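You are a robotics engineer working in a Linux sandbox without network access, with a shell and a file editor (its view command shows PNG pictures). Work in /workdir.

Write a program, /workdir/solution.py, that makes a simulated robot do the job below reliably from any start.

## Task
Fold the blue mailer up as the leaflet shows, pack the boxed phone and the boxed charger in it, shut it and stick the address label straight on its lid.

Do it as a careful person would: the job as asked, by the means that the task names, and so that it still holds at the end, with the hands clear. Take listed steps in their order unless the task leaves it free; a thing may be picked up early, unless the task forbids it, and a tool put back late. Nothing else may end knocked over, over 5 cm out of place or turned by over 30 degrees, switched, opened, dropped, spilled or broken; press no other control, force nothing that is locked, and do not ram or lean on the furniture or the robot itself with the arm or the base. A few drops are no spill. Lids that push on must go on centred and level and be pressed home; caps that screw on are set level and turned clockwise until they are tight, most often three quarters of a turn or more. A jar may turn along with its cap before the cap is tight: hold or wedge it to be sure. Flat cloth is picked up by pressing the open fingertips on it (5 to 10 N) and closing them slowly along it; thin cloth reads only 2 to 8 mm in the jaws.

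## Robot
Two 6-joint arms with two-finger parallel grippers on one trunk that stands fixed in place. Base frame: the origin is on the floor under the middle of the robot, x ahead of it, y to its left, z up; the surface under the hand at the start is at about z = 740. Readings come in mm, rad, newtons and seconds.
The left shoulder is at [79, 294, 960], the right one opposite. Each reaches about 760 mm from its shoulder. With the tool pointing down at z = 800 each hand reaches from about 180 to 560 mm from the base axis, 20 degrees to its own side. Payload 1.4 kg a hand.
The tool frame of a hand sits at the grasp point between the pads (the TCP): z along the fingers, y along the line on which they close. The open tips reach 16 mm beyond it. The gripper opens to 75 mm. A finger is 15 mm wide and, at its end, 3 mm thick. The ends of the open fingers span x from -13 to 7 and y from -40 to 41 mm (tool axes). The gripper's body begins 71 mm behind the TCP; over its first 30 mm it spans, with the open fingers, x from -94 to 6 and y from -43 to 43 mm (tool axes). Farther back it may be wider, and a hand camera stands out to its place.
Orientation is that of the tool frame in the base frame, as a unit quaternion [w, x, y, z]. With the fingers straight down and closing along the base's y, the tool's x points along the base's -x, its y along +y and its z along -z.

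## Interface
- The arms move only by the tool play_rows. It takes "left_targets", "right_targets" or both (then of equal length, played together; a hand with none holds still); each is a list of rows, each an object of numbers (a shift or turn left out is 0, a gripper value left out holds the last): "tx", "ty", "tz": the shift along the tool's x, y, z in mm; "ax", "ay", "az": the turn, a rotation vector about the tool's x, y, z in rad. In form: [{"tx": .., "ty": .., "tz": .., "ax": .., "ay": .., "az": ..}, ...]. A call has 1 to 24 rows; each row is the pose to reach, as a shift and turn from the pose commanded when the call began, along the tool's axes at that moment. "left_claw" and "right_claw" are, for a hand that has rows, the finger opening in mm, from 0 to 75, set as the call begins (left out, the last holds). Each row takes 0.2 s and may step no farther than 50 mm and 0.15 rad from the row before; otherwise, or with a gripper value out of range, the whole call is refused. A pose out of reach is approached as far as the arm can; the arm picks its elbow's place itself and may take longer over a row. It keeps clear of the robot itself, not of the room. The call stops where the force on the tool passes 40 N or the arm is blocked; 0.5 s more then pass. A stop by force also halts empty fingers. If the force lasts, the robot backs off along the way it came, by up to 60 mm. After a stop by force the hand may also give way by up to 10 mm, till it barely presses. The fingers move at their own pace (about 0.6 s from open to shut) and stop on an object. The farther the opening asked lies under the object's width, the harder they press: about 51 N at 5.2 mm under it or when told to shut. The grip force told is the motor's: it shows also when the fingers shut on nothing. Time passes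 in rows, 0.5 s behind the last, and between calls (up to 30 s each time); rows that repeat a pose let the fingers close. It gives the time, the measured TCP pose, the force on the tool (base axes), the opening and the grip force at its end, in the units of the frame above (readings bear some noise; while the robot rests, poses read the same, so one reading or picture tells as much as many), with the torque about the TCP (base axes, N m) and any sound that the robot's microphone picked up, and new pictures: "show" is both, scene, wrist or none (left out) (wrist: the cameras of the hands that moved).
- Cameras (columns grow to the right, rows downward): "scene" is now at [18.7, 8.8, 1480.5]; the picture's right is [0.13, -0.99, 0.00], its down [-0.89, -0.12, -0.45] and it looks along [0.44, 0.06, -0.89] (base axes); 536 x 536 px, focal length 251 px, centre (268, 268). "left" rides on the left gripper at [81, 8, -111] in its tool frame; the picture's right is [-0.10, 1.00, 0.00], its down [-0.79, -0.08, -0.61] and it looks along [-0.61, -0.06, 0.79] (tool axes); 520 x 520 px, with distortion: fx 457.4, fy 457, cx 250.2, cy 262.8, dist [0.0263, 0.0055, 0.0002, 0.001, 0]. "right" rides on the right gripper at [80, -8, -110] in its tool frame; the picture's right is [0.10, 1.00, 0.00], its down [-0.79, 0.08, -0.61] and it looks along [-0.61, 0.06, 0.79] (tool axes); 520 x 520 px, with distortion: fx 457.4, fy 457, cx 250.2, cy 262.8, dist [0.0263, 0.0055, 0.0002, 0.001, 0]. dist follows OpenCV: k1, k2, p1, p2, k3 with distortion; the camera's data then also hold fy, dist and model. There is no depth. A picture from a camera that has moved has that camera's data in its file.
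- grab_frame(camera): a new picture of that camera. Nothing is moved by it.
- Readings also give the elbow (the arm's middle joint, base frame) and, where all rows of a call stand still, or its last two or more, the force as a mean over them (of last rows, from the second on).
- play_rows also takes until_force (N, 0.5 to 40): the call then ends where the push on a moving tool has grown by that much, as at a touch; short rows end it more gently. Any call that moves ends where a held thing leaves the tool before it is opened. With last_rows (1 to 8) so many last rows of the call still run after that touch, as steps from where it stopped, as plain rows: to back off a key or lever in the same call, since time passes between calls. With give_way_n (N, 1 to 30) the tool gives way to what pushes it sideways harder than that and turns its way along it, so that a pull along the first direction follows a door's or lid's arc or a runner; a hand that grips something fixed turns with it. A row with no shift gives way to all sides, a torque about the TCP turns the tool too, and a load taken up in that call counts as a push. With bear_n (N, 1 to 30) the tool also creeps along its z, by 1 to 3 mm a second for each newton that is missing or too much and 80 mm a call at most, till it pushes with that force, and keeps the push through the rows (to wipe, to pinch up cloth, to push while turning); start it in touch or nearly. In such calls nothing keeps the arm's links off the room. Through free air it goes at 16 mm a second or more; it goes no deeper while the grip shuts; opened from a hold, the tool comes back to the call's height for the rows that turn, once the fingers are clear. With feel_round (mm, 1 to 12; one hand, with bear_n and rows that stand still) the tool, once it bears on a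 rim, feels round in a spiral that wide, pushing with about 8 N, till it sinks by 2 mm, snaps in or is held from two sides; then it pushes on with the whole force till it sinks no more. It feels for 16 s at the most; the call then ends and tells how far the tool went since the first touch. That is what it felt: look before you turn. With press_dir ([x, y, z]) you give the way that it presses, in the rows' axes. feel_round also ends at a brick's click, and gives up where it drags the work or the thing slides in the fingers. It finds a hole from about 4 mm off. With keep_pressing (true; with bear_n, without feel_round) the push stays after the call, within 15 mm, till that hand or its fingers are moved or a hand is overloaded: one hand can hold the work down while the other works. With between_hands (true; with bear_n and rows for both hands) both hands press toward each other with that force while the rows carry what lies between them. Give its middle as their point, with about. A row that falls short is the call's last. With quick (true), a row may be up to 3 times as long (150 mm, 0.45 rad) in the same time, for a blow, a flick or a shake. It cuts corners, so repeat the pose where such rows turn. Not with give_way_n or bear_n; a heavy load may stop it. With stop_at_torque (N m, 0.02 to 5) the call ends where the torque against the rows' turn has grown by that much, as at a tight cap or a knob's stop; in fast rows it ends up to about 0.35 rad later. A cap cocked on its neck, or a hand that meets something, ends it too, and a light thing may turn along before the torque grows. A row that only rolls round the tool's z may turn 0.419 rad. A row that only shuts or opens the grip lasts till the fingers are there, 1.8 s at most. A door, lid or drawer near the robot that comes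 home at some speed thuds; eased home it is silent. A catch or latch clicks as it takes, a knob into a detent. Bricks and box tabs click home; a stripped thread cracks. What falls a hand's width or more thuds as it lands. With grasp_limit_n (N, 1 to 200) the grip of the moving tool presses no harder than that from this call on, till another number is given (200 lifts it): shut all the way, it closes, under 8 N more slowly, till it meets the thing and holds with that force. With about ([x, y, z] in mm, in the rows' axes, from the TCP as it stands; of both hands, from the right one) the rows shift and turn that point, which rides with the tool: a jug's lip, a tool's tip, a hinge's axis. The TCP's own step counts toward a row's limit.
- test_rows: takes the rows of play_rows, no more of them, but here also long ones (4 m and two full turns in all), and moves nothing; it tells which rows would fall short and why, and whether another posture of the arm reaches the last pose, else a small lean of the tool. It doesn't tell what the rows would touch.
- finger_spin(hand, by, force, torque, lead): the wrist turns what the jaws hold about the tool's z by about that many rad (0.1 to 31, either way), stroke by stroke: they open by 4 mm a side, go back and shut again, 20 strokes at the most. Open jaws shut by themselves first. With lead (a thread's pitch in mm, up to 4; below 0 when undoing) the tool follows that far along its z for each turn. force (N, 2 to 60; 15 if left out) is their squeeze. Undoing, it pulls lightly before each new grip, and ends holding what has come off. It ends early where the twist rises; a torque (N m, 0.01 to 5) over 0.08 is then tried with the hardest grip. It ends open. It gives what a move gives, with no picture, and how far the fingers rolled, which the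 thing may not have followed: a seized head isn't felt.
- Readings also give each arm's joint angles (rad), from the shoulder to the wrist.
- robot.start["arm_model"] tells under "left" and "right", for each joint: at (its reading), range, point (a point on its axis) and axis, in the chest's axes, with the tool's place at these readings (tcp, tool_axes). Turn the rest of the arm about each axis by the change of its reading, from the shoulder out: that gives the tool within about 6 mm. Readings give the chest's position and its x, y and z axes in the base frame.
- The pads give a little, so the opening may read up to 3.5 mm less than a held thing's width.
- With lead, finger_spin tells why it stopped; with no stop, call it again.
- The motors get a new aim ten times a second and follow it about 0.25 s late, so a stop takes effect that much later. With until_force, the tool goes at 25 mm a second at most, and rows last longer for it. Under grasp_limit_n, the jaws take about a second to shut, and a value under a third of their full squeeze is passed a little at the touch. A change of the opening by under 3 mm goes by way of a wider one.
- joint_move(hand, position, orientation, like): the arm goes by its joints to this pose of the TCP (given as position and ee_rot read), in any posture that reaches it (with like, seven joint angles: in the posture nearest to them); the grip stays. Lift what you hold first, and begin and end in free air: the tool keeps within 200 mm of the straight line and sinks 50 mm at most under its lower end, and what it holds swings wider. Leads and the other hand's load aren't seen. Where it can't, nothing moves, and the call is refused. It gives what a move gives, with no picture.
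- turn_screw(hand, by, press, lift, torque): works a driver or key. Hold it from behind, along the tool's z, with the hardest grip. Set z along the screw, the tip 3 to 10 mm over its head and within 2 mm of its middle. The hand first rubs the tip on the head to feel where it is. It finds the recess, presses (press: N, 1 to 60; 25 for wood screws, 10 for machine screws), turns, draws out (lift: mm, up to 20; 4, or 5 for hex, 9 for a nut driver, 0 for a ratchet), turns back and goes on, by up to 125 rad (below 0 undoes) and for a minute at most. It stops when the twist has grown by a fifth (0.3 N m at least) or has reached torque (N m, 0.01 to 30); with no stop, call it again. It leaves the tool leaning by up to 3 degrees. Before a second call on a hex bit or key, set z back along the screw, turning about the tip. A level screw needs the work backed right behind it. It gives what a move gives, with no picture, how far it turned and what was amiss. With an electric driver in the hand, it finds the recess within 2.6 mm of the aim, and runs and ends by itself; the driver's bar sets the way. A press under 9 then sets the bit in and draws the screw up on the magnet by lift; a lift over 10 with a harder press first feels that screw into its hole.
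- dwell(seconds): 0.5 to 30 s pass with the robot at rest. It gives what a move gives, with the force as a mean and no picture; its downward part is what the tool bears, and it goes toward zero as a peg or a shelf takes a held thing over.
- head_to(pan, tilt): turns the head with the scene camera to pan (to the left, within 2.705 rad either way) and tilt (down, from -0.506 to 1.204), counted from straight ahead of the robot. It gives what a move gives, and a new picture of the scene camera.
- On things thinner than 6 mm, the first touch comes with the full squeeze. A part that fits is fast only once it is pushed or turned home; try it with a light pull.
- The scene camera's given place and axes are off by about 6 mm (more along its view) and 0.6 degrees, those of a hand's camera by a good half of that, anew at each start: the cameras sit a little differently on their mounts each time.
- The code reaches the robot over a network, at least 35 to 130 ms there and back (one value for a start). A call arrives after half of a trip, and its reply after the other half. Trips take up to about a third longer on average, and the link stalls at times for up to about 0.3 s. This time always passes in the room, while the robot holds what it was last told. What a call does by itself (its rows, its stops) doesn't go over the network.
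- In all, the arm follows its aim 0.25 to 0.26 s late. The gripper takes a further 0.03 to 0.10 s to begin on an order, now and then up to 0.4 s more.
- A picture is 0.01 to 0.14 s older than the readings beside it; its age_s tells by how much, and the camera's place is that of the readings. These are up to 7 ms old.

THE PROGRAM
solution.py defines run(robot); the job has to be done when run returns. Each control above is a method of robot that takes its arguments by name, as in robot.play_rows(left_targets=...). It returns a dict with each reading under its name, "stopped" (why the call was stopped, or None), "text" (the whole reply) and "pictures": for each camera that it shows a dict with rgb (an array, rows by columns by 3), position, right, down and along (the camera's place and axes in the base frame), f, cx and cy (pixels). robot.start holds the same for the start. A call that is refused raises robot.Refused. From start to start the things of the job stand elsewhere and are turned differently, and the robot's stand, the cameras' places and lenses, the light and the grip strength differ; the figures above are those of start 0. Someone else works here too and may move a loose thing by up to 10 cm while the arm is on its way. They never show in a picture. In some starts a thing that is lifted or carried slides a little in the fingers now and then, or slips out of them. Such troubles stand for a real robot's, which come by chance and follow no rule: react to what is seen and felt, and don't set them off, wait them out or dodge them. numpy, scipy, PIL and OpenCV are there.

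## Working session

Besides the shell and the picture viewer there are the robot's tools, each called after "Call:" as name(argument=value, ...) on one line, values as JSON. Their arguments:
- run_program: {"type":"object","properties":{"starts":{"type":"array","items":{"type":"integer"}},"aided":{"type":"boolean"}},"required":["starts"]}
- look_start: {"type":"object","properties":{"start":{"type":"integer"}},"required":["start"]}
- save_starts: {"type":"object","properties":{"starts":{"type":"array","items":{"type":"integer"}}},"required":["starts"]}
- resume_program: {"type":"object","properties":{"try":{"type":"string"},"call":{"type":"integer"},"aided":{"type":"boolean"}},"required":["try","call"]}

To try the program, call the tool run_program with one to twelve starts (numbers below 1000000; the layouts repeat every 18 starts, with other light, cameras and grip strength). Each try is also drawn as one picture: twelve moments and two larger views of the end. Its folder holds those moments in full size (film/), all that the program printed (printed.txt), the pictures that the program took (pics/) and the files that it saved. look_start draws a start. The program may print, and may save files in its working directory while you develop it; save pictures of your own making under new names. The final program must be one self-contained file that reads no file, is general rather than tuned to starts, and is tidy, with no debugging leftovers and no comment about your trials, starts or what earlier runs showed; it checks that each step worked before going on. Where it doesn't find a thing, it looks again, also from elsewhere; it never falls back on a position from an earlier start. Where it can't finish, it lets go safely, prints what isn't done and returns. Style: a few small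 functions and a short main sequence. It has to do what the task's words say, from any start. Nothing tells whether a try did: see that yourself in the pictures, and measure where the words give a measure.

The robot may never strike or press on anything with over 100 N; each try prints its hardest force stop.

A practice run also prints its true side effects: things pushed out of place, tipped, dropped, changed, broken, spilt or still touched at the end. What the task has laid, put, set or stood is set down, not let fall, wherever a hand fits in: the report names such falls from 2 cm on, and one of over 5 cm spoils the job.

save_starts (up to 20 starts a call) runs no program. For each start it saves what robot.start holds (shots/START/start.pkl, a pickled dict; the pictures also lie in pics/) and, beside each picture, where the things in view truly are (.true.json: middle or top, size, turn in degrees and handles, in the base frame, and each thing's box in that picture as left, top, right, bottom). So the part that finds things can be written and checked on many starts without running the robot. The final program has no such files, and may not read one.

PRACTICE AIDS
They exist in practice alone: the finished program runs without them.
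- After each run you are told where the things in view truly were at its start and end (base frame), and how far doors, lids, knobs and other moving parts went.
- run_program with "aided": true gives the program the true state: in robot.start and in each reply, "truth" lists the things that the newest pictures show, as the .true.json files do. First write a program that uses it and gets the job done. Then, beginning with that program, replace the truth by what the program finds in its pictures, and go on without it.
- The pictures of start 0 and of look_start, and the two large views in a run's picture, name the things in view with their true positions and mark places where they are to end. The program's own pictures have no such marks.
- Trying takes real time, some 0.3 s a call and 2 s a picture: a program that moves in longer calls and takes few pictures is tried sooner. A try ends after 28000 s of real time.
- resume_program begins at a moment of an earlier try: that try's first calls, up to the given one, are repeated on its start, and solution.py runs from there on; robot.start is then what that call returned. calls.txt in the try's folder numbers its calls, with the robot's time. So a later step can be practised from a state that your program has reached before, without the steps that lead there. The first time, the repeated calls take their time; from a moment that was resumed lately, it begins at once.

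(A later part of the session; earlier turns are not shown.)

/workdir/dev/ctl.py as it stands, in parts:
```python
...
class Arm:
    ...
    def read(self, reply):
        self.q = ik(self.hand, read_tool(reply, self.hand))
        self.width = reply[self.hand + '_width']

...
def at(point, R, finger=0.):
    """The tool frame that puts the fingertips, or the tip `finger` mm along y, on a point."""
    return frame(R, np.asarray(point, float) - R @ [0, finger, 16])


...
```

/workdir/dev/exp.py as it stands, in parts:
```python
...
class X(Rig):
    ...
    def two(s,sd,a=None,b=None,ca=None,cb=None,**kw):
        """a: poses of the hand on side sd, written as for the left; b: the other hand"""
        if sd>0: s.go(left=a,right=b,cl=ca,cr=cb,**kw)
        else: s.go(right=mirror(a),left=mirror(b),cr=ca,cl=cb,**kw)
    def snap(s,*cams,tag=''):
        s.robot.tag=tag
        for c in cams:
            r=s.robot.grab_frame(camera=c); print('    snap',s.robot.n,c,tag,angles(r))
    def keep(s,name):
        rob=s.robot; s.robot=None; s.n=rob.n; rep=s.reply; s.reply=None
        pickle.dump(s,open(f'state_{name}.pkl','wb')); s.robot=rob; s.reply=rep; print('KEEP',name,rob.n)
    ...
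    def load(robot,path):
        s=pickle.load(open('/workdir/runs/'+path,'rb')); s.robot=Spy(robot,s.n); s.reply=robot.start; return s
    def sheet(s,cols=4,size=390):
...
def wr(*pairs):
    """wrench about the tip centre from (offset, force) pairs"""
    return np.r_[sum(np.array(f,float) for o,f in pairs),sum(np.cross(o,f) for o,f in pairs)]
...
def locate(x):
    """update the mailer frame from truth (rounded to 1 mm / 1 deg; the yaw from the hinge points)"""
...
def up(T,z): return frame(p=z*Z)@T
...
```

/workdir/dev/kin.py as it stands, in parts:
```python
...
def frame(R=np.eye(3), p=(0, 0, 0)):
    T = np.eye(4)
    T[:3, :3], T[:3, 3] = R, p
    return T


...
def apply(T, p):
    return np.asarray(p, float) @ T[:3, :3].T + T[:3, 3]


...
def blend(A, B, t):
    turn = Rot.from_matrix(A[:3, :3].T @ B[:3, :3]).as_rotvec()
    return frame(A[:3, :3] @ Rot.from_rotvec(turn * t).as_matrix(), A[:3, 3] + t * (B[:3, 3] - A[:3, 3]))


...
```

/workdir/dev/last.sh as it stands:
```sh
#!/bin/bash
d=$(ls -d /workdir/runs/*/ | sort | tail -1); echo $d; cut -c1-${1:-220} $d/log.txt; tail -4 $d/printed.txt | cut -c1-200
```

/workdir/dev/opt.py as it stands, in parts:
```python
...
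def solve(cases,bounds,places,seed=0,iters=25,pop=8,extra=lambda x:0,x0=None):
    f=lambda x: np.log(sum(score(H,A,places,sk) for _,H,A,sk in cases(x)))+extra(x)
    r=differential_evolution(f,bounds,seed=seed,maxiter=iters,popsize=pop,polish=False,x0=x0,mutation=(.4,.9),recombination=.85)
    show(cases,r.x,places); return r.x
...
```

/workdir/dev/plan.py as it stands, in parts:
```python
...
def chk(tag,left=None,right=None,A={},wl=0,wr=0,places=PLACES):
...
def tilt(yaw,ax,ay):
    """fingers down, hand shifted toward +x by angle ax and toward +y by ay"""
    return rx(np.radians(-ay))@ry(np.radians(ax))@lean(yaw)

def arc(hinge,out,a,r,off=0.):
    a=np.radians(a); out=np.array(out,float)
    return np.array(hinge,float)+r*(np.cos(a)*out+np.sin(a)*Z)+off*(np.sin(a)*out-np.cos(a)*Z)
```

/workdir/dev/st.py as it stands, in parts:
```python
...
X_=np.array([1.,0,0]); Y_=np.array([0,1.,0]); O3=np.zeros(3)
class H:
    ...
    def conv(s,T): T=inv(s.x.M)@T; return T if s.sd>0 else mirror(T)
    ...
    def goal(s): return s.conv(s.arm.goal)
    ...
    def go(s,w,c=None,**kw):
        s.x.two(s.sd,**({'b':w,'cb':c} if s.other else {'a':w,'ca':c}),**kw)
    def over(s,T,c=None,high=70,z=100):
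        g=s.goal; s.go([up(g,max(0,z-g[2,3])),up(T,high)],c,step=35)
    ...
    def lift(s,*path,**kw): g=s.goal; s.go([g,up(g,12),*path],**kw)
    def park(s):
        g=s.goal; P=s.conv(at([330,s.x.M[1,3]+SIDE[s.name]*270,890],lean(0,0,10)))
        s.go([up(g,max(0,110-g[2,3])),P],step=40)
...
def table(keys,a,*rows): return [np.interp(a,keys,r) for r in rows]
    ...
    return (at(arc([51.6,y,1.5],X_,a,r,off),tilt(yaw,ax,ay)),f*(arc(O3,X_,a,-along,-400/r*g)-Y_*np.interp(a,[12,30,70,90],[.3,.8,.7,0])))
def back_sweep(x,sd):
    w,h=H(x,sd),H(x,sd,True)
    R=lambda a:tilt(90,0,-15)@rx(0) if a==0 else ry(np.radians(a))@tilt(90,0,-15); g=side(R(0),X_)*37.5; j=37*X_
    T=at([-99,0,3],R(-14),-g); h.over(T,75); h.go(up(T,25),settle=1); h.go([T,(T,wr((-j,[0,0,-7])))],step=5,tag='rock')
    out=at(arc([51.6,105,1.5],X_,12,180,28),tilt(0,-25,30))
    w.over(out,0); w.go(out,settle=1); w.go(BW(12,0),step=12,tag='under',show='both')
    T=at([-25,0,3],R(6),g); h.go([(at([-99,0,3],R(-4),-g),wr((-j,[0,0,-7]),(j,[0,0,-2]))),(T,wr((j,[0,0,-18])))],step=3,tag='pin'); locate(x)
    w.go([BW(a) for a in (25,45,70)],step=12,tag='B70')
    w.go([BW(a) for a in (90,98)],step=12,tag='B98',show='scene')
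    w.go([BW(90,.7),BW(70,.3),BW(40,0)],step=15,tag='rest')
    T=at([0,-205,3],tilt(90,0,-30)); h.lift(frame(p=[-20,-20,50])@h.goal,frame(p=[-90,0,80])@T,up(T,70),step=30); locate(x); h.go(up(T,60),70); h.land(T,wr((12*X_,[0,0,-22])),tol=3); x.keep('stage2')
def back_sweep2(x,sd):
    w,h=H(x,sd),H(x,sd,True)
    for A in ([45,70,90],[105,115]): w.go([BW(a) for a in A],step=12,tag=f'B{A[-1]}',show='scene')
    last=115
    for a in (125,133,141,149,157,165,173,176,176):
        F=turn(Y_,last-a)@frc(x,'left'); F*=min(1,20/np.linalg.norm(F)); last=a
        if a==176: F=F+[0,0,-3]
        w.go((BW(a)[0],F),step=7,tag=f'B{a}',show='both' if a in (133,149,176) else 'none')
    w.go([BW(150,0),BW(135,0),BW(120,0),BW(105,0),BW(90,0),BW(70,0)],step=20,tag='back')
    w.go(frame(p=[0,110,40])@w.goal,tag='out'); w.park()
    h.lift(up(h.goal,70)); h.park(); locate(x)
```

Call:
resume_program(try="027_start0", call=11, aided=true)

```text
start 0: the program crashed; ended at 53 s after 14 calls; force stops 0; side effects: pc mailer is still touched; pc mailer front is still touched; pc mailer flap is still touched; picture: runs/038_start0/film.png
truly, at the start (base frame, mm): blue mailer middle [376.0, 36.0, 741.0], turned -86.0 degrees; boxed phone middle [547.0, -158.0, 749.0], turned 46.0 degrees; blue mailer inside top [380.0, 37.0, 743.0], turned -86.0 degrees; boxed charger middle [366.0, -279.0, 750.0], turned 77.0 degrees; address label middle [414.0, 384.0, 815.0], turned -90.0 degrees; blue mailer left wall top middle [363.0, 196.0, 741.0], turned to -0.0 degrees (shut 90.0, open 0.0); blue mailer left outer wall middle [366.0, 161.0, 741.0], turned to -0.0 degrees (shut 90.0, open 0.0); blue mailer left inner wall middle [360.0, 229.0, 741.0], turned to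 -0.0 degrees (shut 90.0, open 0.0); blue mailer left front ear middle [286.0, 142.0, 741.0], turned to -0.0 degrees (shut 90.0, open 0.0); blue mailer left back ear middle [448.0, 155.0, 741.0], turned to 0.0 degrees (shut 90.0, open 0.0); blue mailer front wall middle [293.0, 30.0, 741.0], turned to 0.0 degrees (shut 90.0, open 0.0); blue mailer right front ear middle [303.0, -82.0, 741.0], turned to -0.0 degrees (shut 90.0, open 0.0); blue mailer back wall middle [459.0, 43.0, 741.0], turned to -0.0 degrees (shut 90.0, open 0.0); blue mailer left lid wing middle [531.0, 154.0, 741.0], turned to 0.0 degrees (shut 90.0, open 0.0); label feeder middle [457.0, 384.0, 777.0], turned -90.0 degrees; blue mailer right inner wall middle [391.0, -157.0, 741.0], turned to -0.0 degrees (shut 90.0, open 0.0)
truly, at the end (base frame, mm): blue mailer middle [380.0, 30.0, 741.0], turned -91.0 degrees; blue mailer inside top [384.0, 30.0, 743.0], turned -91.0 degrees; address label middle [414.0, 384.0, 815.0], turned -90.0 degrees; blue mailer front wall middle [297.0, 31.0, 745.0], turned to 7.0 degrees (shut 90.0, open 0.0); blue mailer tuck flap middle [417.0, 30.0, 931.0], turned to 1.7 degrees (shut 90.0, open 0.0); blue mailer left lid wing middle [428.0, 134.0, 854.0], turned to 0.0 degrees (shut 90.0, open 0.0); blue mailer lid middle [427.0, 29.0, 854.0], turned to 7.6 degrees (shut 90.0, open 0.0); blue mailer right front ear middle [297.0, -81.0, 745.0], turned to 0.0 degrees (shut 90.0, open 0.0); blue mailer back wall middle [432.0, 29.0, 773.0], turned to 88.9 degrees (shut 90.0, open 0.0); blue mailer left front ear middle [300.0, 144.0, 745.0], turned to 0.0 degrees (shut 90.0, open 0.0); blue mailer right outer wall middle [378.0, -95.0, 742.0], turned to 0.2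 degrees (shut 90.0, open 0.0); blue mailer left outer wall middle [382.0, 155.0, 742.0], turned to 0.2 degrees (shut 90.0, open 0.0); blue mailer right back ear middle [430.0, -83.0, 772.0], turned to 0.0 degrees (shut 90.0, open 0.0); blue mailer left back ear middle [434.0, 142.0, 772.0], turned to 0.0 degrees (shut 90.0, open 0.0); blue mailer right wall top middle [377.0, -130.0, 742.0], turned to -0.0 degrees (shut 90.0, open 0.0); blue mailer left wall top middle [382.0, 190.0, 742.0], turned to 0.0 degrees (shut 90.0, open 0.0)
truly, parts that move: blue mailer left wall top turns from 90 (shut) to 0 (open) degrees: -0 at the start, -0 to -0 on the way, 0 at the end; blue mailer left outer wall turns from 90 (shut) to 0 (open) degrees: -0 at the start, -0 to 0.8 on the way, 0.2 at the end; blue mailer left inner wall turns from 90 (shut) to 0 (open) degrees: -0 at the start, -0 to -0 on the way, -0 at the end; blue mailer left front ear turns from 90 (shut) to 0 (open) degrees: -0 at the start, -0 to -0 on the way, 0 at the end; blue mailer left back ear turns from 90 (shut) to 0 (open) degrees: 0 at the start, 0 to 0 on the way, 0 at the end; blue mailer front wall turns from 90 (shut) to 0 (open) degrees: 0 at the start, 0 to 13.8 on the way, 7 at the end; blue mailer right front ear turns from 90 (shut) to 0 (open) degrees: -0 at the start, -0 to -0 on the way, 0 at the end; blue mailer back wall turns from 90 (shut) to 0 (open) degrees: -0 at the start, -0.4 to 88.9 on the way, 88.9 at the end
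Traceback (most recent call last):
  File "solution.py", line 6, in run
    back_sweep(x,1); back_sweep2(x,1); x.keep('back')
    ~~~~~~~~~~^^^^^
  File "/workdir/dev/st.py", line 67, in back_sweep
    w.go([BW(a) for a in (90,98)],step=12,tag='B98',show='scene')
    ~~~~^^^^^^^^^^^^^^^^^^^^^^^^^^^^^^^^^^^^^^^^^^^^^^^^^^^^^^^^^
  File "/workdir/dev/st.py", line 16, in go
    s.x.two(s.sd,**({'b':w,'cb':c} if s.other else {'a':w,'ca':c}),**kw)
    ~~~~~~~^^^^^^^^^^^^^^^^^^^^^^^^^^^^^^^^^^^^^^^^^^^^^^^^^^^^^^^^^^^^^
  File "/workdir/dev/exp.py", line 65, in two
    if sd>0: s.go(left=a,right=b,cl=ca,cr=cb,**kw)
             ~~~~^^^^^^^^^^^^^^^^^^^^^^^^^^^^^^^^^
  File "/workdir/dev/exp.py", line 61, in go
    s.move(P,claw={h:c for h,c in (('left',cl),('right',cr)) if c is not None},**kw)
    ~~~~~~^^^^^^^^^^^^^^^^^^^^^^^^^^^^^^^^^^^^^^^^^^^^^^^^^^^^^^^^^^^^^^^^^^^^^^^^^^
  File "/workdir/dev/ctl.py", line 139, in move
    self.play({hand: path[k:k + 24] for hand, path in aims.items()}, show=show if k + 24 >= count and not settle else 'none', **claws, **options)
    ~~~~~~~~~^^^^^^^^^^^^^^^^^^^^^^^^^^^^^^^^^^^^^^^^^^^^^^^^^^^^^^^^^^^^^^^^^^^^^^^^^^^^^^^^^^^^^^^^^^^^^^^^^^^^^^^^^^^^^^^^^^^^^^^^^^^^^^^^^^^^
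  File "/workdir/dev/exp.py", line 28, in play
    Rig.play(s,aims,**o)
    ~~~~~~~~^^^^^^^^^^^^
  File "/workdir/dev/ctl.py", line 114, in play
    raise RuntimeError('out of reach')
RuntimeError: out of reach
```

```bash
cd /workdir; dev/last.sh
```

```text
/workdir/runs/038_start0/
    located 13 [374.  36.] 5.0 M[374, 36, 742] 5 t0 
 17 rock       r [-64.2  -1.   14.4] e[-1.6 -1.   2.3] f[ 2.1  0.4 -9.2] w75 r14 | M[373, 36, 750] 5 t9 F=9 
 21 under      l [231.5  59.6  16.9] e[ 1.6  5.6 -2.1] f[-1.5 -0.1  1.8] w0 r8 | M[374, 35, 750] 4 t9 F=9 
 22 pin        r [-62.4  -1.8   6.9] e[-0.1 -1.8 -0.1] f[ -3.3   0.9 -16.1] w75 r19 | M[375, 34, 741] 4 t0 F=8 B=10 Lid=6 lo=1 ro=1 l.fing~lid:3 l.fing~tuck:0
    located 23 [374.6  34.4] 3.5 M[375, 34, 741] 4 t0 F=8 B=10 Lid=6 lo=1 ro=1
 24 B70        l [117.9  57.4 151.6] e[ -7.8   9.4 -12.4] f[-0.5 -3.4  0.9] w0 r10 | M[380, 30, 741] -1 t0 F=7 B=70 Lid=8 
   ! 25 ['left hand out of reach, approached as far as the arm can: row 7 (row 7: the arm would meet the other arm; short by 12.0 mm and 0.07 rad)']
    ~~~~~~~~^^^^^^^^^^^^
  File "/workdir/dev/ctl.py", line 114, in play
    raise RuntimeError('out of reach')
RuntimeError: out of reach
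```

```bash
cd /workdir; python3 - <<'E'
s=open('dev/st.py').read()
a=s.index("def BW("); b=s.index("def back_sweep(")
s=s[:a]+"""BT=np.array([[12,178,54,20,0,-20,45,.1,0,.2],[28,178,46,20,0,-18,58,.8,0,.7],[45,178,44,15,0,-8,58,1,0,.5],[65,178,46,10,0,0,52,1,0,.2],[88,170,45,7,10,5,42,1,.5,0],
    [105,145,30,6,55,14,28,1,1,0],[120,90,20,5,70,18,20,1,1.5,0],[135,55,20,5,70,12,15,1,1.5,0],[150,50,20,4,70,5,10,1,1,0],[176,50,20,3,70,0,10,1,0,0]])
def BW(a,f=1.):
    r,y,off,yaw,ax,ay,g,along,fy=table(BT[:,0],a,*BT[:,1:].T)
    return (at(arc([51.6,y,1.5],X_,a,r,off),tilt(yaw,ax,ay)),f*(arc(O3,X_,a,-along,-400/r*g)-Y_*fy))
"""+s[b:]
s=s.replace("(25,45,70)],step=12,tag='B70'","(28,45)],step=12,tag='B45'").replace("(90,98)],step=12,tag='B98'","(65,88)],step=12,tag='B88'").replace("[BW(90,.7),BW(70,.3),BW(40,0)]","[BW(65,.4),BW(45,0),BW(35,0)]").replace("(T,wr((j,[0,0,-18])))","(T,wr((j,[0,0,-22])))")
s=s.replace("[45,70,90],[105,115]","[45,65,88],[105,115]").replace("BW(90,0),BW(70,0)]","BW(88,0),BW(70,0)]")
open('dev/st.py','w').write(s)
E
cat > /tmp/a.py <<'E'
import sys; sys.path.insert(0,'/workdir/dev')
import os; os.chdir('/tmp'); o=sys.stdout
from st import BW,BT
sys.stdout=o
from plan import *
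PL=[(376,36),(350,0),(400,0),(360,130),(350,240)]
H=at([0,-205,3],tilt(90,0,-30))
for B in BT[:,0]: chk(f'B{B}',BW(B)[0],H,{'back':B,'front':14},0,70,PL)
E
python3 /tmp/a.py
```

```text
B12.0     lm 0.69 0.88 0.37 0.80 0.63 wall500 rm 0.77 0.65 0.63 0.95 1.17 |  | l.fing~lid:1 l.fing~tuck:0
B28.0     lm 0.66 0.71 0.56 0.56 0.50 wall515 rm 0.77 0.65 0.63 0.95 1.17 |  | l.fing~lid:4 l.fing~tuck:0
B45.0     lm 0.58 0.61 0.29 0.53 -0.03 wall515 rm 0.77 0.65 0.63 0.95 1.17 |  | l.fing~tuck:0
B65.0     lm 0.50 0.66 0.21 0.27 -0.16 rm 0.77 0.65 0.63 0.95 1.17 |  | l.fing~tuck:0
B88.0     lm 0.46 0.60 0.41 0.30 0.04 rm 0.77 0.65 0.63 0.95 1.17 |  | l.fing~tuck:0
B105.0    lm 0.38 0.48 0.31 0.32 0.18 rm 0.77 0.65 0.63 0.95 1.17 |  | l.fing~lid:5 l.fing~tuck:5
B120.0    lm 0.44 0.47 0.35 0.45 0.37 rm 0.77 0.65 0.63 0.95 1.17 |  | 
B135.0    lm 0.49 0.38 0.43 0.68 0.62 rm 0.77 0.65 0.63 0.95 1.17 |  | 
B150.0    lm 0.40 0.28 0.34 0.62 0.85 rm 0.77 0.65 0.63 0.95 1.17 |  | 
B176.0    lm 0.36 0.24 0.30 0.59 0.87 rm 0.77 0.65 0.63 0.95 1.17 |  | 
```

Call:
resume_program(try="027_start0", call=11, aided=true)

```text
start 0: the program ran to its end; ended at 125 s after 47 calls; force stops 0; side effects: none; picture: runs/039_start0/film.png
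truly, at the start (base frame, mm): blue mailer middle [376.0, 36.0, 741.0], turned -86.0 degrees; boxed phone middle [547.0, -158.0, 749.0], turned 46.0 degrees; blue mailer inside top [380.0, 37.0, 743.0], turned -86.0 degrees; boxed charger middle [366.0, -279.0, 750.0], turned 77.0 degrees; address label middle [414.0, 384.0, 815.0], turned -90.0 degrees; blue mailer left wall top middle [363.0, 196.0, 741.0], turned to -0.0 degrees (shut 90.0, open 0.0); blue mailer left outer wall middle [366.0, 161.0, 741.0], turned to -0.0 degrees (shut 90.0, open 0.0); blue mailer left inner wall middle [360.0, 229.0, 741.0], turned to -0.0 degrees (shut 90.0, open 0.0); blue mailer left front ear middle [286.0, 142.0, 741.0], turned to -0.0 degrees (shut 90.0, open 0.0); blue mailer left back ear middle [448.0, 155.0, 741.0], turned to 0.0 degrees (shut 90.0, open 0.0); blue mailer front wall middle [293.0, 30.0, 741.0], turned to 0.0 degrees (shut 90.0, open 0.0); blue mailer right front ear middle [303.0, -82.0, 741.0], turned to -0.0 degrees (shut 90.0, open 0.0); blue mailer back wall middle [459.0, 43.0, 741.0], turned to -0.0 degrees (shut 90.0, open 0.0); blue mailer left lid wing middle [531.0, 154.0, 741.0], turned to 0.0 degrees (shut 90.0, open 0.0); label feeder middle [457.0, 384.0, 777.0], turned -90.0 degrees; blue mailer right inner wall middle [391.0, -157.0, 741.0], turned to -0.0 degrees (shut 90.0, open 0.0)
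truly, at the end (base frame, mm): blue mailer middle [326.0, 37.0, 741.0], turned -75.0 degrees; boxed phone middle [547.0, -158.0, 749.0], turned 46.0 degrees; blue mailer inside top [329.0, 38.0, 743.0], turned -75.0 degrees; boxed charger middle [366.0, -279.0, 750.0], turned 77.0 degrees; address label middle [414.0, 384.0, 815.0], turned -90.0 degrees; blue mailer left lid wing middle [363.0, 156.0, 853.0], turned to -0.0 degrees (shut 90.0, open 0.0); blue mailer left inner wall middle [275.0, 224.0, 742.0], turned to 0.0 degrees (shut 90.0, open 0.0); blue mailer right inner wall middle [377.0, -150.0, 741.0], turned to 0.0 degrees (shut 90.0, open 0.0); blue mailer left back ear middle [350.0, 160.0, 771.0], turned to 0.1 degrees (shut 90.0, open 0.0); blue mailer left wall top middle [284.0, 191.0, 742.0], turned to 0.0 degrees (shut 90.0, open 0.0); blue mailer right wall top middle [368.0, -118.0, 742.0], turned to -0.0 degrees (shut 90.0, open 0.0); label feeder middle [457.0, 384.0, 777.0], turned -90.0 degrees; blue mailer right front ear middle [277.0, -93.0, 747.0], turned to 1.1 degrees (shut 90.0, open 0.0); blue mailer right lid wing middle [418.0, -47.0, 853.0], turned to 0.0 degrees (shut 90.0, open 0.0); blue mailer left outer wall middle [293.0, 157.0, 741.0], turned to -0.0 degrees (shut 90.0, open 0.0); blue mailer right outer wall middle [358.0, -84.0, 742.0], turned to 0.0 degrees (shut 90.0, open 0.0)
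truly, parts that move: blue mailer left wall top turns from 90 (shut) to 0 (open) degrees: -0 at the start, -0 to -0 on the way, 0 at the end; blue mailer left outer wall turns from 90 (shut) to 0 (open) degrees: -0 at the start, -0 to 0.8 on the way, -0 at the end; blue mailer left inner wall turns from 90 (shut) to 0 (open) degrees: -0 at the start, -0 to -0 on the way, 0 at the end; blue mailer left front ear turns from 90 (shut) to 0 (open) degrees: -0 at the start, -0 to -0 on the way, 0 at the end; blue mailer left back ear turns from 90 (shut) to 0 (open) degrees: 0 at the start, -10.3 to 0.1 on the way, 0.1 at the end; blue mailer front wall turns from 90 (shut) to 0 (open) degrees: 0 at the start, 0 to 13.8 on the way, 10.6 at the end; blue mailer right front ear turns from 90 (shut) to 0 (open) degrees: -0 at the start, -0 to 1.2 on the way, 1.1 at the end; blue mailer back wall turns from 90 (shut) to 0 (open) degrees: -0 at the start, -0.2 to 140.6 on the way, 81.5 at the end
```

```bash
cd /workdir; dev/last.sh
```

```text
/workdir/runs/039_start0/
    located 13 [374.  36.] 5.0 M[374, 36, 742] 5 t0 
 17 rock       r [-64.8  -1.3  14.4] e[-2.2 -1.3  2.3] f[ 2.   0.3 -8.8] w75 r15 | M[373, 36, 750] 5 t10 F=10 
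 21 under      l [232.8  59.5  17.3] e[ 2.9  5.5 -1.6] f[-0.7 -0.8  0.5] w0 r1 | M[374, 35, 750] 4 t10 F=9 
 22 pin        r [-63.4  -2.5   5.9] e[-1.1 -2.5 -1. ] f[ -3.9   1.1 -19.6] w74 r26 | M[375, 35, 741] 4 t0 F=7 B=10 Lid=7 lo=1 ro=1 l.fing~lid:3 l.fing~tuck:0
    located 23 [374.8  34.6] 3.7 M[375, 35, 741] 4 t0 F=8 B=10 Lid=7 lo=1 ro=1
 24 B45        l [184.9  50.6 106.8] e[ -3.2   6.6 -10. ] f[-0.8 -2.3  2.8] w0 r11 | M[378, 32, 741] 1 t0 F=8 B=41 Lid=10 lo=1 l.fing~tuck:0
 25 B88        l [ 56.7  46.  168.7] e[-7.8  1.  -2.5] f[-1.  -0.9 -1.1] w0 r3 | M[378, 32, 741] 1 t0 F=8 B=89 Lid=8 lo=1 
 26 rest       l [206.7  45.4  87.9] e[-1.   0.3 -1. ] f[ 0.4 -0.2 -0.5] w0 r5 | M[378, 32, 741] 1 t0 F=8 B=40 Lid=1 lo=1 l.fing~tuck:0
    located 28 [377.9  31.4] 1.0 M[378, 32, 741] 1 t0 B=40 Lid=1
    land miss [-4.3 -3.1  0. ]
    land miss [-3.  -2.3  0. ]
 41 land       r [  -3.3 -209.2    3.6] e[-3.3 -4.2  0.6] f[ -1.    0.6 -21.7] w70 r21 | M[379, 32, 742] 1 t0 B=39 Lid=1 l.fing~tuck:4
KEEP stage2 41
 42 B88        l [ 55.7  45.1 166.7] e[-8.9  0.1 -4.5] f[-1.4  0.3 -0.2] w0 r11 | M[379, 32, 745] 1 t2 B=89 Lid=6 rfe=1 rbe=-1 ro=2 
 43 B115       l [-5.4 27.7 95.6] e[-16.1   4.4  -6.4] f[-1.1  0.1 -2.2] w0 r4 | M[378, 32, 742] 1 t0 F=10 B=121 Lid=6 rfe=1 rbe=-1 
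 44 B125       l [ 6.9 23.4 64.3] e[-3.9  3.4 -4.2] f[-0.8 -0.4 -2.8] w0 r5 | M[378, 32, 742] 1 t0 F=10 B=129 Lid=3 rfe=1 rbe=-1 
 45 B133       l [12.7 20.2 46.3] e[-1.9  0.2 -2.3] f[-0.6 -0.3 -3.3] w0 r7 | M[378, 32, 741] 1 t0 F=10 B=136 Lid=1 lbe=-1 rbe=-2 
 46 B141       l [16.5 19.1 40.9] e[ 3.2 -0.9  2.4] f[-0.6 -0.5 -4.7] w0 r6 | M[378, 32, 741] 1 t0 F=10 B=136 Lid=1 rfe=1 lbe=-2 rbe=-2 
 47 B149       l [20.6 17.5 35.2] e[10.1 -2.5  4.3] f[-1.2 -0.5 -6.2] w0 r7 | M[378, 32, 741] 1 t0 F=10 B=137 Lid=1 rfe=1 lbe=-3 rbe=-3 
 48 B157       l [20.6 17.1 31.9] e[13.5 -2.9  7.4] f[-1.6 -1.2 -9.2] w0 r8 | M[378, 32, 741] 1 t0 F=10 B=139 Lid=1 rfe=1 lbe=-5 rbe=-5 
 49 B165       l [23.4 15.5 26.5] e[19.2 -4.5  8.8] f[ -1.6  -2.2 -12.8] w0 r10 | M[378, 32, 741] 1 t0 F=10 B=140 Lid=2 rfe=1 lbe=-8 rbe=-8 
 50 B173       l [33.8 13.  16.7] e[31.4 -7.   6. ] f[ -2.8  -1.1 -11.4] w0 r10 | M[378, 32, 741] 1 t0 F=10 B=140 Lid=2 rfe=1 lbe=-10 rbe=-10 
 51 B176       l [31.5 14.2 13.7] e[29.6 -5.8  5.7] f[ -5.    0.  -12.2] w0 r13 | M[378, 32, 741] 1 t0 F=10 B=141 Lid=2 rfe=1 lbe=-9 rbe=-9 l.fing~back:1
   ! 52 ['stopped in row 1 (left hand): the arm was blocked; the commanded pose is now the measured one']
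 52 B176       l [43.1  9.5 19.6] e[0. 0. 0.] f[-0.3  0.5  0.9] w0 r2 | M[372, 35, 742] 3 t0 F=10 B=121 Lid=2 rfe=1 l.fing~back:0 l.body~lid:0 l.body~wing+:0
 53 back       l [114.6  48.  153.8] e[ -6.    2.2 -10.1] f[ 2.3 -0.4  2.5] w0 r2 | M[326, 37, 742] 15 t0 F=11 B=82 Lid=1 rfe=1 
MARGIN out left 0.03330595889550958
 54 out        l [114.7 155.3 196.8] e[-6.  -0.5 -7.1] f[2.9 0.5 2. ] w0 r13 | M[326, 37, 742] 15 t0 F=11 B=82 Lid=1 rfe=1 
MARGIN None left 0.03330595889550958
    located 58 [325.7  37. ] 15.0 M[326, 37, 741] 15 t0 rfe=1
KEEP back 58
```

```bash
cd /workdir
python3 - <<'E'
s=open('dev/st.py').read()
a=s.index("    last=115"); b=s.index("    w.go([BW(150,0)")
s=s[:a]+"""    w.go([BW(120,.7),(BW(135)[0],[-1.5,0,-2.5])],step=7,tag='B135')
    for F in ([-3,0,-7],[-5,0,-14],[-5.5,0,-20],[-5.5,0,-22]):
        w.go((at(w.tip,w.goal[:3,:3]),F),step=7,tag='press')
    x.snap('scene'); w.go(w.pose,tag='unload')
"""+s[b:].replace("BW(150,0),","")
s=s.replace("[135,55,20,5,70,12,15,1,1.5,0]","[135,58,20,5,70,12,15,1,1.5,0]")
s=s.replace("BW(88,0),BW(70,0)],step=20,tag='back')","BW(88,0),frame(p=[35,0,0])@BW(88,0)[0]],step=20,tag='back')")
open('dev/st.py','w').write(s)
E
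cat > solution.py <<'E'
import sys; sys.path.insert(0,'/workdir/dev')
from st import *
def run(robot):
    x=X.load(robot,'039_start0/state_stage2.pkl'); w=H(x,1)
    back_sweep2(x,1); x.keep('back')
    x.sheet()
E
```

```text
(no output)
```

Call:
resume_program(try="039_start0", call=41, aided=true)

```text
start 0: the program ran to its end; ended at 118 s after 15 calls; force stops 0; side effects: none; picture: runs/040_start0/film.png
truly, at the start (base frame, mm): blue mailer middle [376.0, 36.0, 741.0], turned -86.0 degrees; boxed phone middle [547.0, -158.0, 749.0], turned 46.0 degrees; blue mailer inside top [380.0, 37.0, 743.0], turned -86.0 degrees; boxed charger middle [366.0, -279.0, 750.0], turned 77.0 degrees; address label middle [414.0, 384.0, 815.0], turned -90.0 degrees; blue mailer left wall top middle [363.0, 196.0, 741.0], turned to -0.0 degrees (shut 90.0, open 0.0); blue mailer left outer wall middle [366.0, 161.0, 741.0], turned to -0.0 degrees (shut 90.0, open 0.0); blue mailer left inner wall middle [360.0, 229.0, 741.0], turned to -0.0 degrees (shut 90.0, open 0.0); blue mailer left front ear middle [286.0, 142.0, 741.0], turned to -0.0 degrees (shut 90.0, open 0.0); blue mailer left back ear middle [448.0, 155.0, 741.0], turned to 0.0 degrees (shut 90.0, open 0.0); blue mailer front wall middle [293.0, 30.0, 741.0], turned to 0.0 degrees (shut 90.0, open 0.0); blue mailer right front ear middle [303.0, -82.0, 741.0], turned to -0.0 degrees (shut 90.0, open 0.0); blue mailer back wall middle [459.0, 43.0, 741.0], turned to -0.0 degrees (shut 90.0, open 0.0); blue mailer left lid wing middle [531.0, 154.0, 741.0], turned to 0.0 degrees (shut 90.0, open 0.0); label feeder middle [457.0, 384.0, 777.0], turned -90.0 degrees; blue mailer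 right inner wall middle [391.0, -157.0, 741.0], turned to -0.0 degrees (shut 90.0, open 0.0)
truly, at the end (base frame, mm): blue mailer middle [379.0, 31.0, 742.0], turned -90.0 degrees; boxed phone middle [547.0, -158.0, 749.0], turned 46.0 degrees; blue mailer inside top [383.0, 31.0, 743.0], turned -90.0 degrees; boxed charger middle [366.0, -279.0, 750.0], turned 77.0 degrees; address label middle [414.0, 384.0, 815.0], turned -90.0 degrees; blue mailer left inner wall middle [378.0, 225.0, 742.0], turned to 0.0 degrees (shut 90.0, open 0.0); blue mailer right inner wall middle [380.0, -162.0, 742.0], turned to 0.3 degrees (shut 90.0, open 0.0); blue mailer left lid wing middle [433.0, 137.0, 854.0], turned to 0.0 degrees (shut 90.0, open 0.0); blue mailer left wall top middle [378.0, 191.0, 742.0], turned to 0.0 degrees (shut 90.0, open 0.0); label feeder middle [457.0, 384.0, 777.0], turned -90.0 degrees; blue mailer right lid wing middle [434.0, -73.0, 854.0], turned to 0.0 degrees (shut 90.0, open 0.0); blue mailer right wall top middle [380.0, -128.0, 741.0], turned to 0.0 degrees (shut 90.0, open 0.0); blue mailer left outer wall middle [378.0, 156.0, 742.0], turned to 0.1 degrees (shut 90.0, open 0.0); blue mailer right front ear middle [298.0, -82.0, 747.0], turned to 1.2 degrees (shut 90.0, open 0.0); blue mailer right outer wall middle [380.0, -94.0, 742.0], turned to -0.0 degrees (shut 90.0, open 0.0); blue mailer left front ear middle [297.0, 143.0, 747.0], turned to 0.0 degrees (shut 90.0, open 0.0)
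truly, parts that move: blue mailer left wall top turns from 90 (shut) to 0 (open) degrees: -0 at the start, -0 to -0 on the way, 0 at the end; blue mailer left outer wall turns from 90 (shut) to 0 (open) degrees: -0 at the start, -0 to 0.8 on the way, 0.1 at the end; blue mailer left inner wall turns from 90 (shut) to 0 (open) degrees: -0 at the start, -0 to -0 on the way, 0 at the end; blue mailer left front ear turns from 90 (shut) to 0 (open) degrees: -0 at the start, -0 to -0 on the way, 0 at the end; blue mailer left back ear turns from 90 (shut) to 0 (open) degrees: 0 at the start, -39.3 to 0 on the way, -18.1 at the end; blue mailer front wall turns from 90 (shut) to 0 (open) degrees: 0 at the start, 0 to 13.8 on the way, 9.8 at the end; blue mailer right front ear turns from 90 (shut) to 0 (open) degrees: -0 at the start, -0 to 1.3 on the way, 1.2 at the end; blue mailer back wall turns from 90 (shut) to 0 (open) degrees: -0 at the start, -0.2 to 151.5 on the way, 87.8 at the end
```

```bash
cd /workdir; dev/last.sh
```

```text
/workdir/runs/040_start0/
 42 B88        l [ 55.7  45.1 166.8] e[-8.8  0.1 -4.4] f[-1.5  0.5 -0. ] w0 r9 | M[379, 31, 743] 0 t1 B=89 Lid=6 rfe=1 rbe=-1 ro=1 
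 43 B115       l [-6.1 28.1 93.8] e[-16.8   4.7  -8.1] f[-0.7  0.2 -1.3] w0 r4 | M[379, 31, 742] 0 t0 F=10 B=122 Lid=6 rfe=1 rbe=-1 
 44 B135       l [ 6.9 20.8 51.2] e[-7.2  0.8  5.2] f[-0.7 -1.  -4.9] w0 r4 | M[379, 31, 741] 0 t0 F=10 B=136 Lid=2 rfe=1 rbe=-2 
 45 press      l [ 2.9 21.6 47.7] e[-4.   0.9 -3.6] f[-2.8  0.7 -5.5] w0 r6 | M[379, 31, 741] 0 t0 F=10 B=139 Lid=2 rfe=1 rbe=-4 
 46 press      l [-0.9 22.2 42.8] e[-3.8  0.6 -4.9] f[ -4.7   1.  -11.7] w0 r11 | M[379, 31, 741] 0 t0 F=10 B=142 Lid=2 rfe=1 rbe=-10 
 47 press      l [-6.1 23.8 37.1] e[-5.3  1.6 -5.7] f[ -5.1   1.3 -16.9] w0 r18 | M[379, 31, 741] 0 t0 F=10 B=146 Lid=3 rbe=-20 
 48 press      l [-8.8 24.3 32.6] e[-2.6  0.4 -4.5] f[ -5.2   1.4 -18.8] w0 r19 | M[379, 31, 741] 0 t0 F=10 B=150 Lid=3 rbe=-31 
    snap 49 scene  M[379, 31, 741] 0 t0 F=10 B=152 Lid=3 lbe=-37 rbe=-37
 50 unload     l [-3.9 20.6 38.8] e[ 4.9 -3.7  6.1] f[-0.7  0.1 -1.5] w0 r4 | M[379, 31, 742] 0 t0 F=10 B=150 Lid=3 lbe=-39 rbe=-39 
 51 back       l [ 99.8  46.6 171.1] e[ 0.3  1.6 -0.1] f[ 0.2 -0.3  0.3] w0 r14 | M[379, 31, 742] 0 t0 B=88 Lid=1 rfe=1 lbe=-18 rbe=-18 ro=-1 
MARGIN out left -0.05518182706817942
 52 out        l [108.4 156.1 206.5] e[ 8.8  1.1 -4.6] f[ 0.   0.1 -0.2] w0 r13 | M[379, 31, 742] 0 t0 F=10 B=88 Lid=1 rfe=1 lbe=-18 rbe=-18 ro=-1 
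MARGIN None left -0.05518182706817898
    located 56 [378.7  31.3] 0.0 M[379, 31, 742] 0 t0 rfe=1
KEEP back 56
```

```bash
cd /workdir
cat > /tmp/a.py <<'E'
import sys; sys.path.insert(0,'/workdir/dev')
from opt import *
PL=[(420,30),(420,-10),(420,130)]
X=np.array([1.,0,0])
def cases(v):
    hx,hy,hyaw,hax,hay,dy,yaw0,ax0,ay0,yaw1,ax1,ay1=v
    H=at([hx,hy,3],tilt(hyaw,hax,hay)); out=[]
    for a,r,off,t in ((14,66,6,0),(90,52,6,.5),(148,52,4,1)):
        W=at(arc([-51.6,hy+dy,1.5],-X,a,r,off),tilt(yaw0+(yaw1-yaw0)*t,ax0+(ax1-ax0)*t,ay0+(ay1-ay0)*t))
        out.append((f'F{a}',{'left':(W,0),'right':(H,0)},{'front':a,'back':78},{'left':('front',) if a<20 else ()}))
    return out
for b in ([(-110,-40),(-35,-20),(0,45),(-110,-40),(-35,0),(0,45)],[(-30,40),(-50,-40),(0,45),(-30,40),(-40,-10),(0,45)]):
    solve(cases,[(12,40),(-40,10),(-20,130),(-35,0),(-50,-10),(30,90)]+b,PL,iters=14,pop=5,extra=lambda v:v[5]/25)
E
time python3 /tmp/a.py
```

```text
[  20.  -39.   -4.  -29.  -32.   31.  -56.  -30.   20. -104.  -29.   42.]
   F14 r.body~('wing', -1):6 hands:10 r.fing~('wing', -1):20 l.plate:24
   F90 l.fing~front:5 r.body~('wing', -1):6 r.fing~('wing', -1):20 hands:27
   F148 r.fing~front:-6 r.body~('wing', -1):6 bodies:9 hands:10
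[ 26. -38. 110.  -6. -40.  31.  11. -42.   0.  24. -37.  44.]
   F14 l.plate:-1 r.body~('wing', -1):2 bodies:8 l.table:22
   F90 l.fing~front:-4 r.body~front:2 bodies:9 hands:24
   F148 r.body~('wing', -1):2 l.fing~front:4 bodies:6 r.fing~front:12
real	2m58.421s
user	2m58.321s
sys	0m0.097s
```

```bash
cd /workdir; cat >> dev/st.py <<'E'
def carry(x,h,p,R,to,yaw=0,N=9,w=70):
    T=at(p,R); h.over(T,w); h.go(up(T,8),step=12,settle=1); h.go([up(T,-1),(T,[0,0,-N])],step=4)
    D=h.conv(frame(rz(np.radians(yaw)),[*to,740])); d=apply(D,p)-p; f=d/(np.linalg.norm(d)+3)*.4*N-N*Z
    h.go([(blend(T,D@T,.1),f),(D@T,f)],step=10,tag='carry'); h.go([h.pose,up(h.pose,15)])
FT=np.array([[10,66,22,7,-40,10,11,1],[20,66,22,7,-40,10,11,4.5],[40,64,22,7,-40,12,8,4],[60,58,28,7,-40,18,6,2],[90,54,40,6,-38,28,5,0],[115,53,52,5,-35,36,3.5,-2],[135,53,60,4,-32,40,1.5,-3]])
def FW(a,f=1.):
    r,y,off,ax,ay,fx,fz=table(FT[:,0],a,*FT[:,1:].T)
    return (at(arc([-51.6,y,1.5],-X_,a,r,off),tilt(10,ax,ay)),f*np.array([fx,0,fz]))
def front_sweep(x,sd):
    w,h=H(x,sd),H(x,sd,True)
    T=at([22,5,3],tilt(105,-10,-40)); h.over(frame(p=[-40,0,0])@T,0); h.go([frame(p=[-25,0,25])@T,up(T,8)],step=12,settle=1); h.go([up(T,-1),(T,[0,0,-22])],step=4,tag='pin')
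    A=frame(p=[-10,0,0])@FW(10)[0]; w.over(A,0); w.go(A,step=15,settle=1)
    x.two(sd,[FW(10,.2),FW(10),FW(20),FW(40)],[(T,[0,0,-22]),(T,[-4,0,-22])],step=4,tag='F40',show='both')
    x.two(sd,[FW(60),FW(90)],[(T,[-2,0,-22]),(T,[0,0,-22])],step=7,tag='F90',show='both')
    w.go([FW(115),FW(135)],step=7,tag='F135',show='both')
    for F in ([3,0,-7],[5,0,-14],[5.5,0,-18]):
        w.go((at(w.tip,w.goal[:3,:3]),F),step=7,tag='press')
    w.go([w.pose,FW(115,0),FW(90,0),frame(p=[-25,0,0])@FW(90)[0]],step=12,tag='back'); w.park()
    h.lift(frame(p=[-15,-20,80])@T); h.park(); locate(x)
E
cat > solution.py <<'E'
import sys; sys.path.insert(0,'/workdir/dev')
from st import *
def run(robot):
    x=X.load(robot,'040_start0/state_back.pkl'); w=H(x,1); h=H(x,1,True)
    carry(x,w,np.array([0,150,3.]),tilt(0,-25,0),[420,50]); w.park(); locate(x); x.keep('carried')
    front_sweep(x,1); x.keep('front')
    x.sheet()
E
```

```text
(no output)
```

Call:
resume_program(try="040_start0", call=56, aided=true)

```text
start 0: the program crashed; ended at 143 s after 13 calls; force stops 0; side effects: pc mailer is still touched; picture: runs/041_start0/film.png
truly, at the start (base frame, mm): blue mailer middle [376.0, 36.0, 741.0], turned -86.0 degrees; boxed phone middle [547.0, -158.0, 749.0], turned 46.0 degrees; blue mailer inside top [380.0, 37.0, 743.0], turned -86.0 degrees; boxed charger middle [366.0, -279.0, 750.0], turned 77.0 degrees; address label middle [414.0, 384.0, 815.0], turned -90.0 degrees; blue mailer left wall top middle [363.0, 196.0, 741.0], turned to -0.0 degrees (shut 90.0, open 0.0); blue mailer left outer wall middle [366.0, 161.0, 741.0], turned to -0.0 degrees (shut 90.0, open 0.0); blue mailer left inner wall middle [360.0, 229.0, 741.0], turned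 to -0.0 degrees (shut 90.0, open 0.0); blue mailer left front ear middle [286.0, 142.0, 741.0], turned to -0.0 degrees (shut 90.0, open 0.0); blue mailer left back ear middle [448.0, 155.0, 741.0], turned to 0.0 degrees (shut 90.0, open 0.0); blue mailer front wall middle [293.0, 30.0, 741.0], turned to 0.0 degrees (shut 90.0, open 0.0); blue mailer right front ear middle [303.0, -82.0, 741.0], turned to -0.0 degrees (shut 90.0, open 0.0); blue mailer back wall middle [459.0, 43.0, 741.0], turned to -0.0 degrees (shut 90.0, open 0.0); blue mailer left lid wing middle [531.0, 154.0, 741.0], turned to 0.0 degrees (shut 90.0, open 0.0); label feeder middle [457.0, 384.0, 777.0], turned -90.0 degrees; blue mailer right inner wall middle [391.0, -157.0, 741.0], turned to -0.0 degrees (shut 90.0, open 0.0)
truly, at the end (base frame, mm): blue mailer middle [400.0, 43.0, 741.0], turned -92.0 degrees; boxed phone middle [547.0, -158.0, 749.0], turned 46.0 degrees; blue mailer inside top [404.0, 43.0, 743.0], turned -92.0 degrees; boxed charger middle [366.0, -279.0, 750.0], turned 77.0 degrees; address label middle [414.0, 384.0, 815.0], turned -90.0 degrees; blue mailer back wall middle [457.0, 41.0, 773.0], turned to 81.3 degrees (shut 90.0, open 0.0); blue mailer lid middle [468.0, 41.0, 853.0], turned to 0.6 degrees (shut 90.0, open 0.0); blue mailer front wall middle [318.0, 46.0, 747.0], turned to 9.9 degrees (shut 90.0, open 0.0); blue mailer right back ear middle [460.0, -70.0, 770.0], turned to -17.3 degrees (shut 90.0, open 0.0); blue mailer left back ear middle [466.0, 153.0, 770.0], turned to -17.3 degrees (shut 90.0, open 0.0); blue mailer left front ear middle [323.0, 158.0, 747.0], turned to 0.0 degrees (shut 90.0, open 0.0); blue mailer right outer wall middle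 [396.0, -82.0, 742.0], turned to 0.0 degrees (shut 90.0, open 0.0); blue mailer left outer wall middle [404.0, 168.0, 742.0], turned to 0.1 degrees (shut 90.0, open 0.0); blue mailer right lid wing middle [465.0, -64.0, 853.0], turned to 0.0 degrees (shut 90.0, open 0.0); blue mailer left lid wing middle [472.0, 146.0, 853.0], turned to -0.1 degrees (shut 90.0, open 0.0); blue mailer right front ear middle [316.0, -67.0, 747.0], turned to 1.2 degrees (shut 90.0, open 0.0)
truly, parts that move: blue mailer left wall top turns from 90 (shut) to 0 (open) degrees: -0 at the start, -0.1 to -0 on the way, -0.1 at the end; blue mailer left outer wall turns from 90 (shut) to 0 (open) degrees: -0 at the start, -0 to 0.1 on the way, 0.1 at the end; blue mailer left inner wall turns from 90 (shut) to 0 (open) degrees: -0 at the start, -0 to 0.1 on the way, 0.1 at the end; blue mailer left front ear turns from 90 (shut) to 0 (open) degrees: -0 at the start, -0 to -0 on the way, 0 at the end; blue mailer left back ear turns from 90 (shut) to 0 (open) degrees: 0 at the start, -39 to 0 on the way, -17.3 at the end; blue mailer front wall turns from 90 (shut) to 0 (open) degrees: 0 at the start, 0 to 9.9 on the way, 9.9 at the end; blue mailer right front ear turns from 90 (shut) to 0 (open) degrees: -0 at the start, -0 to 1.4 on the way, 1.2 at the end; blue mailer back wall turns from 90 (shut) to 0 (open) degrees: -0 at the start, -0 to 151.2 on the way, 81.3 at the end
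Traceback (most recent call last):
  File "solution.py", line 6, in run
    front_sweep(x,1); x.keep('front')
    ~~~~~~~~~~~^^^^^
  File "/workdir/dev/st.py", line 92, in front_sweep
    A=frame(p=[-10,0,0])@FW(10)[0]; w.over(A,0); w.go(A,step=15,settle=1)
                                    ~~~~~~^^^^^
  File "/workdir/dev/st.py", line 18, in over
    g=s.goal; s.go([up(g,max(0,z-g[2,3])),up(T,high)],c,step=35)
              ~~~~^^^^^^^^^^^^^^^^^^^^^^^^^^^^^^^^^^^^^^^^^^^^^^
  File "/workdir/dev/st.py", line 16, in go
    s.x.two(s.sd,**({'b':w,'cb':c} if s.other else {'a':w,'ca':c}),**kw)
    ~~~~~~~^^^^^^^^^^^^^^^^^^^^^^^^^^^^^^^^^^^^^^^^^^^^^^^^^^^^^^^^^^^^^
  File "/workdir/dev/exp.py", line 65, in two
    if sd>0: s.go(left=a,right=b,cl=ca,cr=cb,**kw)
             ~~~~^^^^^^^^^^^^^^^^^^^^^^^^^^^^^^^^^
  File "/workdir/dev/exp.py", line 61, in go
    s.move(P,claw={h:c for h,c in (('left',cl),('right',cr)) if c is not None},**kw)
    ~~~~~~^^^^^^^^^^^^^^^^^^^^^^^^^^^^^^^^^^^^^^^^^^^^^^^^^^^^^^^^^^^^^^^^^^^^^^^^^^
  File "/workdir/dev/ctl.py", line 139, in move
    self.play({hand: path[k:k + 24] for hand, path in aims.items()}, show=show if k + 24 >= count and not settle else 'none', **claws, **options)
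    ~~~~~~~~~^^^^^^^^^^^^^^^^^^^^^^^^^^^^^^^^^^^^^^^^^^^^^^^^^^^^^^^^^^^^^^^^^^^^^^^^^^^^^^^^^^^^^^^^^^^^^^^^^^^^^^^^^^^^^^^^^^^^^^^^^^^^^^^^^^^^
  File "/workdir/dev/exp.py", line 28, in play
    Rig.play(s,aims,**o)
    ~~~~~~~~^^^^^^^^^^^^
  File "/workdir/dev/ctl.py", line 114, in play
    raise RuntimeError('out of reach')
RuntimeError: out of reach
```

```bash
cd /workdir; dev/last.sh
```

```text
/workdir/runs/041_start0/
 61 carry      l [ 30.  164.9   5.8] e[-11.3  -3.8   2.8] f[  7.6   1.1 -18.2] w70 r20 | M[400, 43, 741] -2 t0 F=10 B=82 Lid=1 lbe=-17 l.fing~wing+:0 l.body~wing+:0
    located 64 [400.  43.] -2.0 M[400, 43, 742] -2 t0 rfe=1
KEEP carried 64
   ! 68 ['stopped in row 7 (right hand): the arm was blocked (hand on something outside); the commanded pose is now the measured one']
 68 pin        r [27.9  9.6  9.1] e[0. 0. 0.] f[ 0.6  0.7 -1.2] w0 r2 | M[400, 43, 741] -2 t0 F=10 B=81 Lid=1 rfe=1 lbe=-17 rbe=-17 
   ! 69 ["left hand out of reach, approached as far as the arm can: row 9 (row 9: the arm would meet the robot's body; short by 15.0 mm and 0.035 rad)"]
    ~~~~~~~~^^^^^^^^^^^^
  File "/workdir/dev/ctl.py", line 114, in play
    raise RuntimeError('out of reach')
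RuntimeError: out of reach
```

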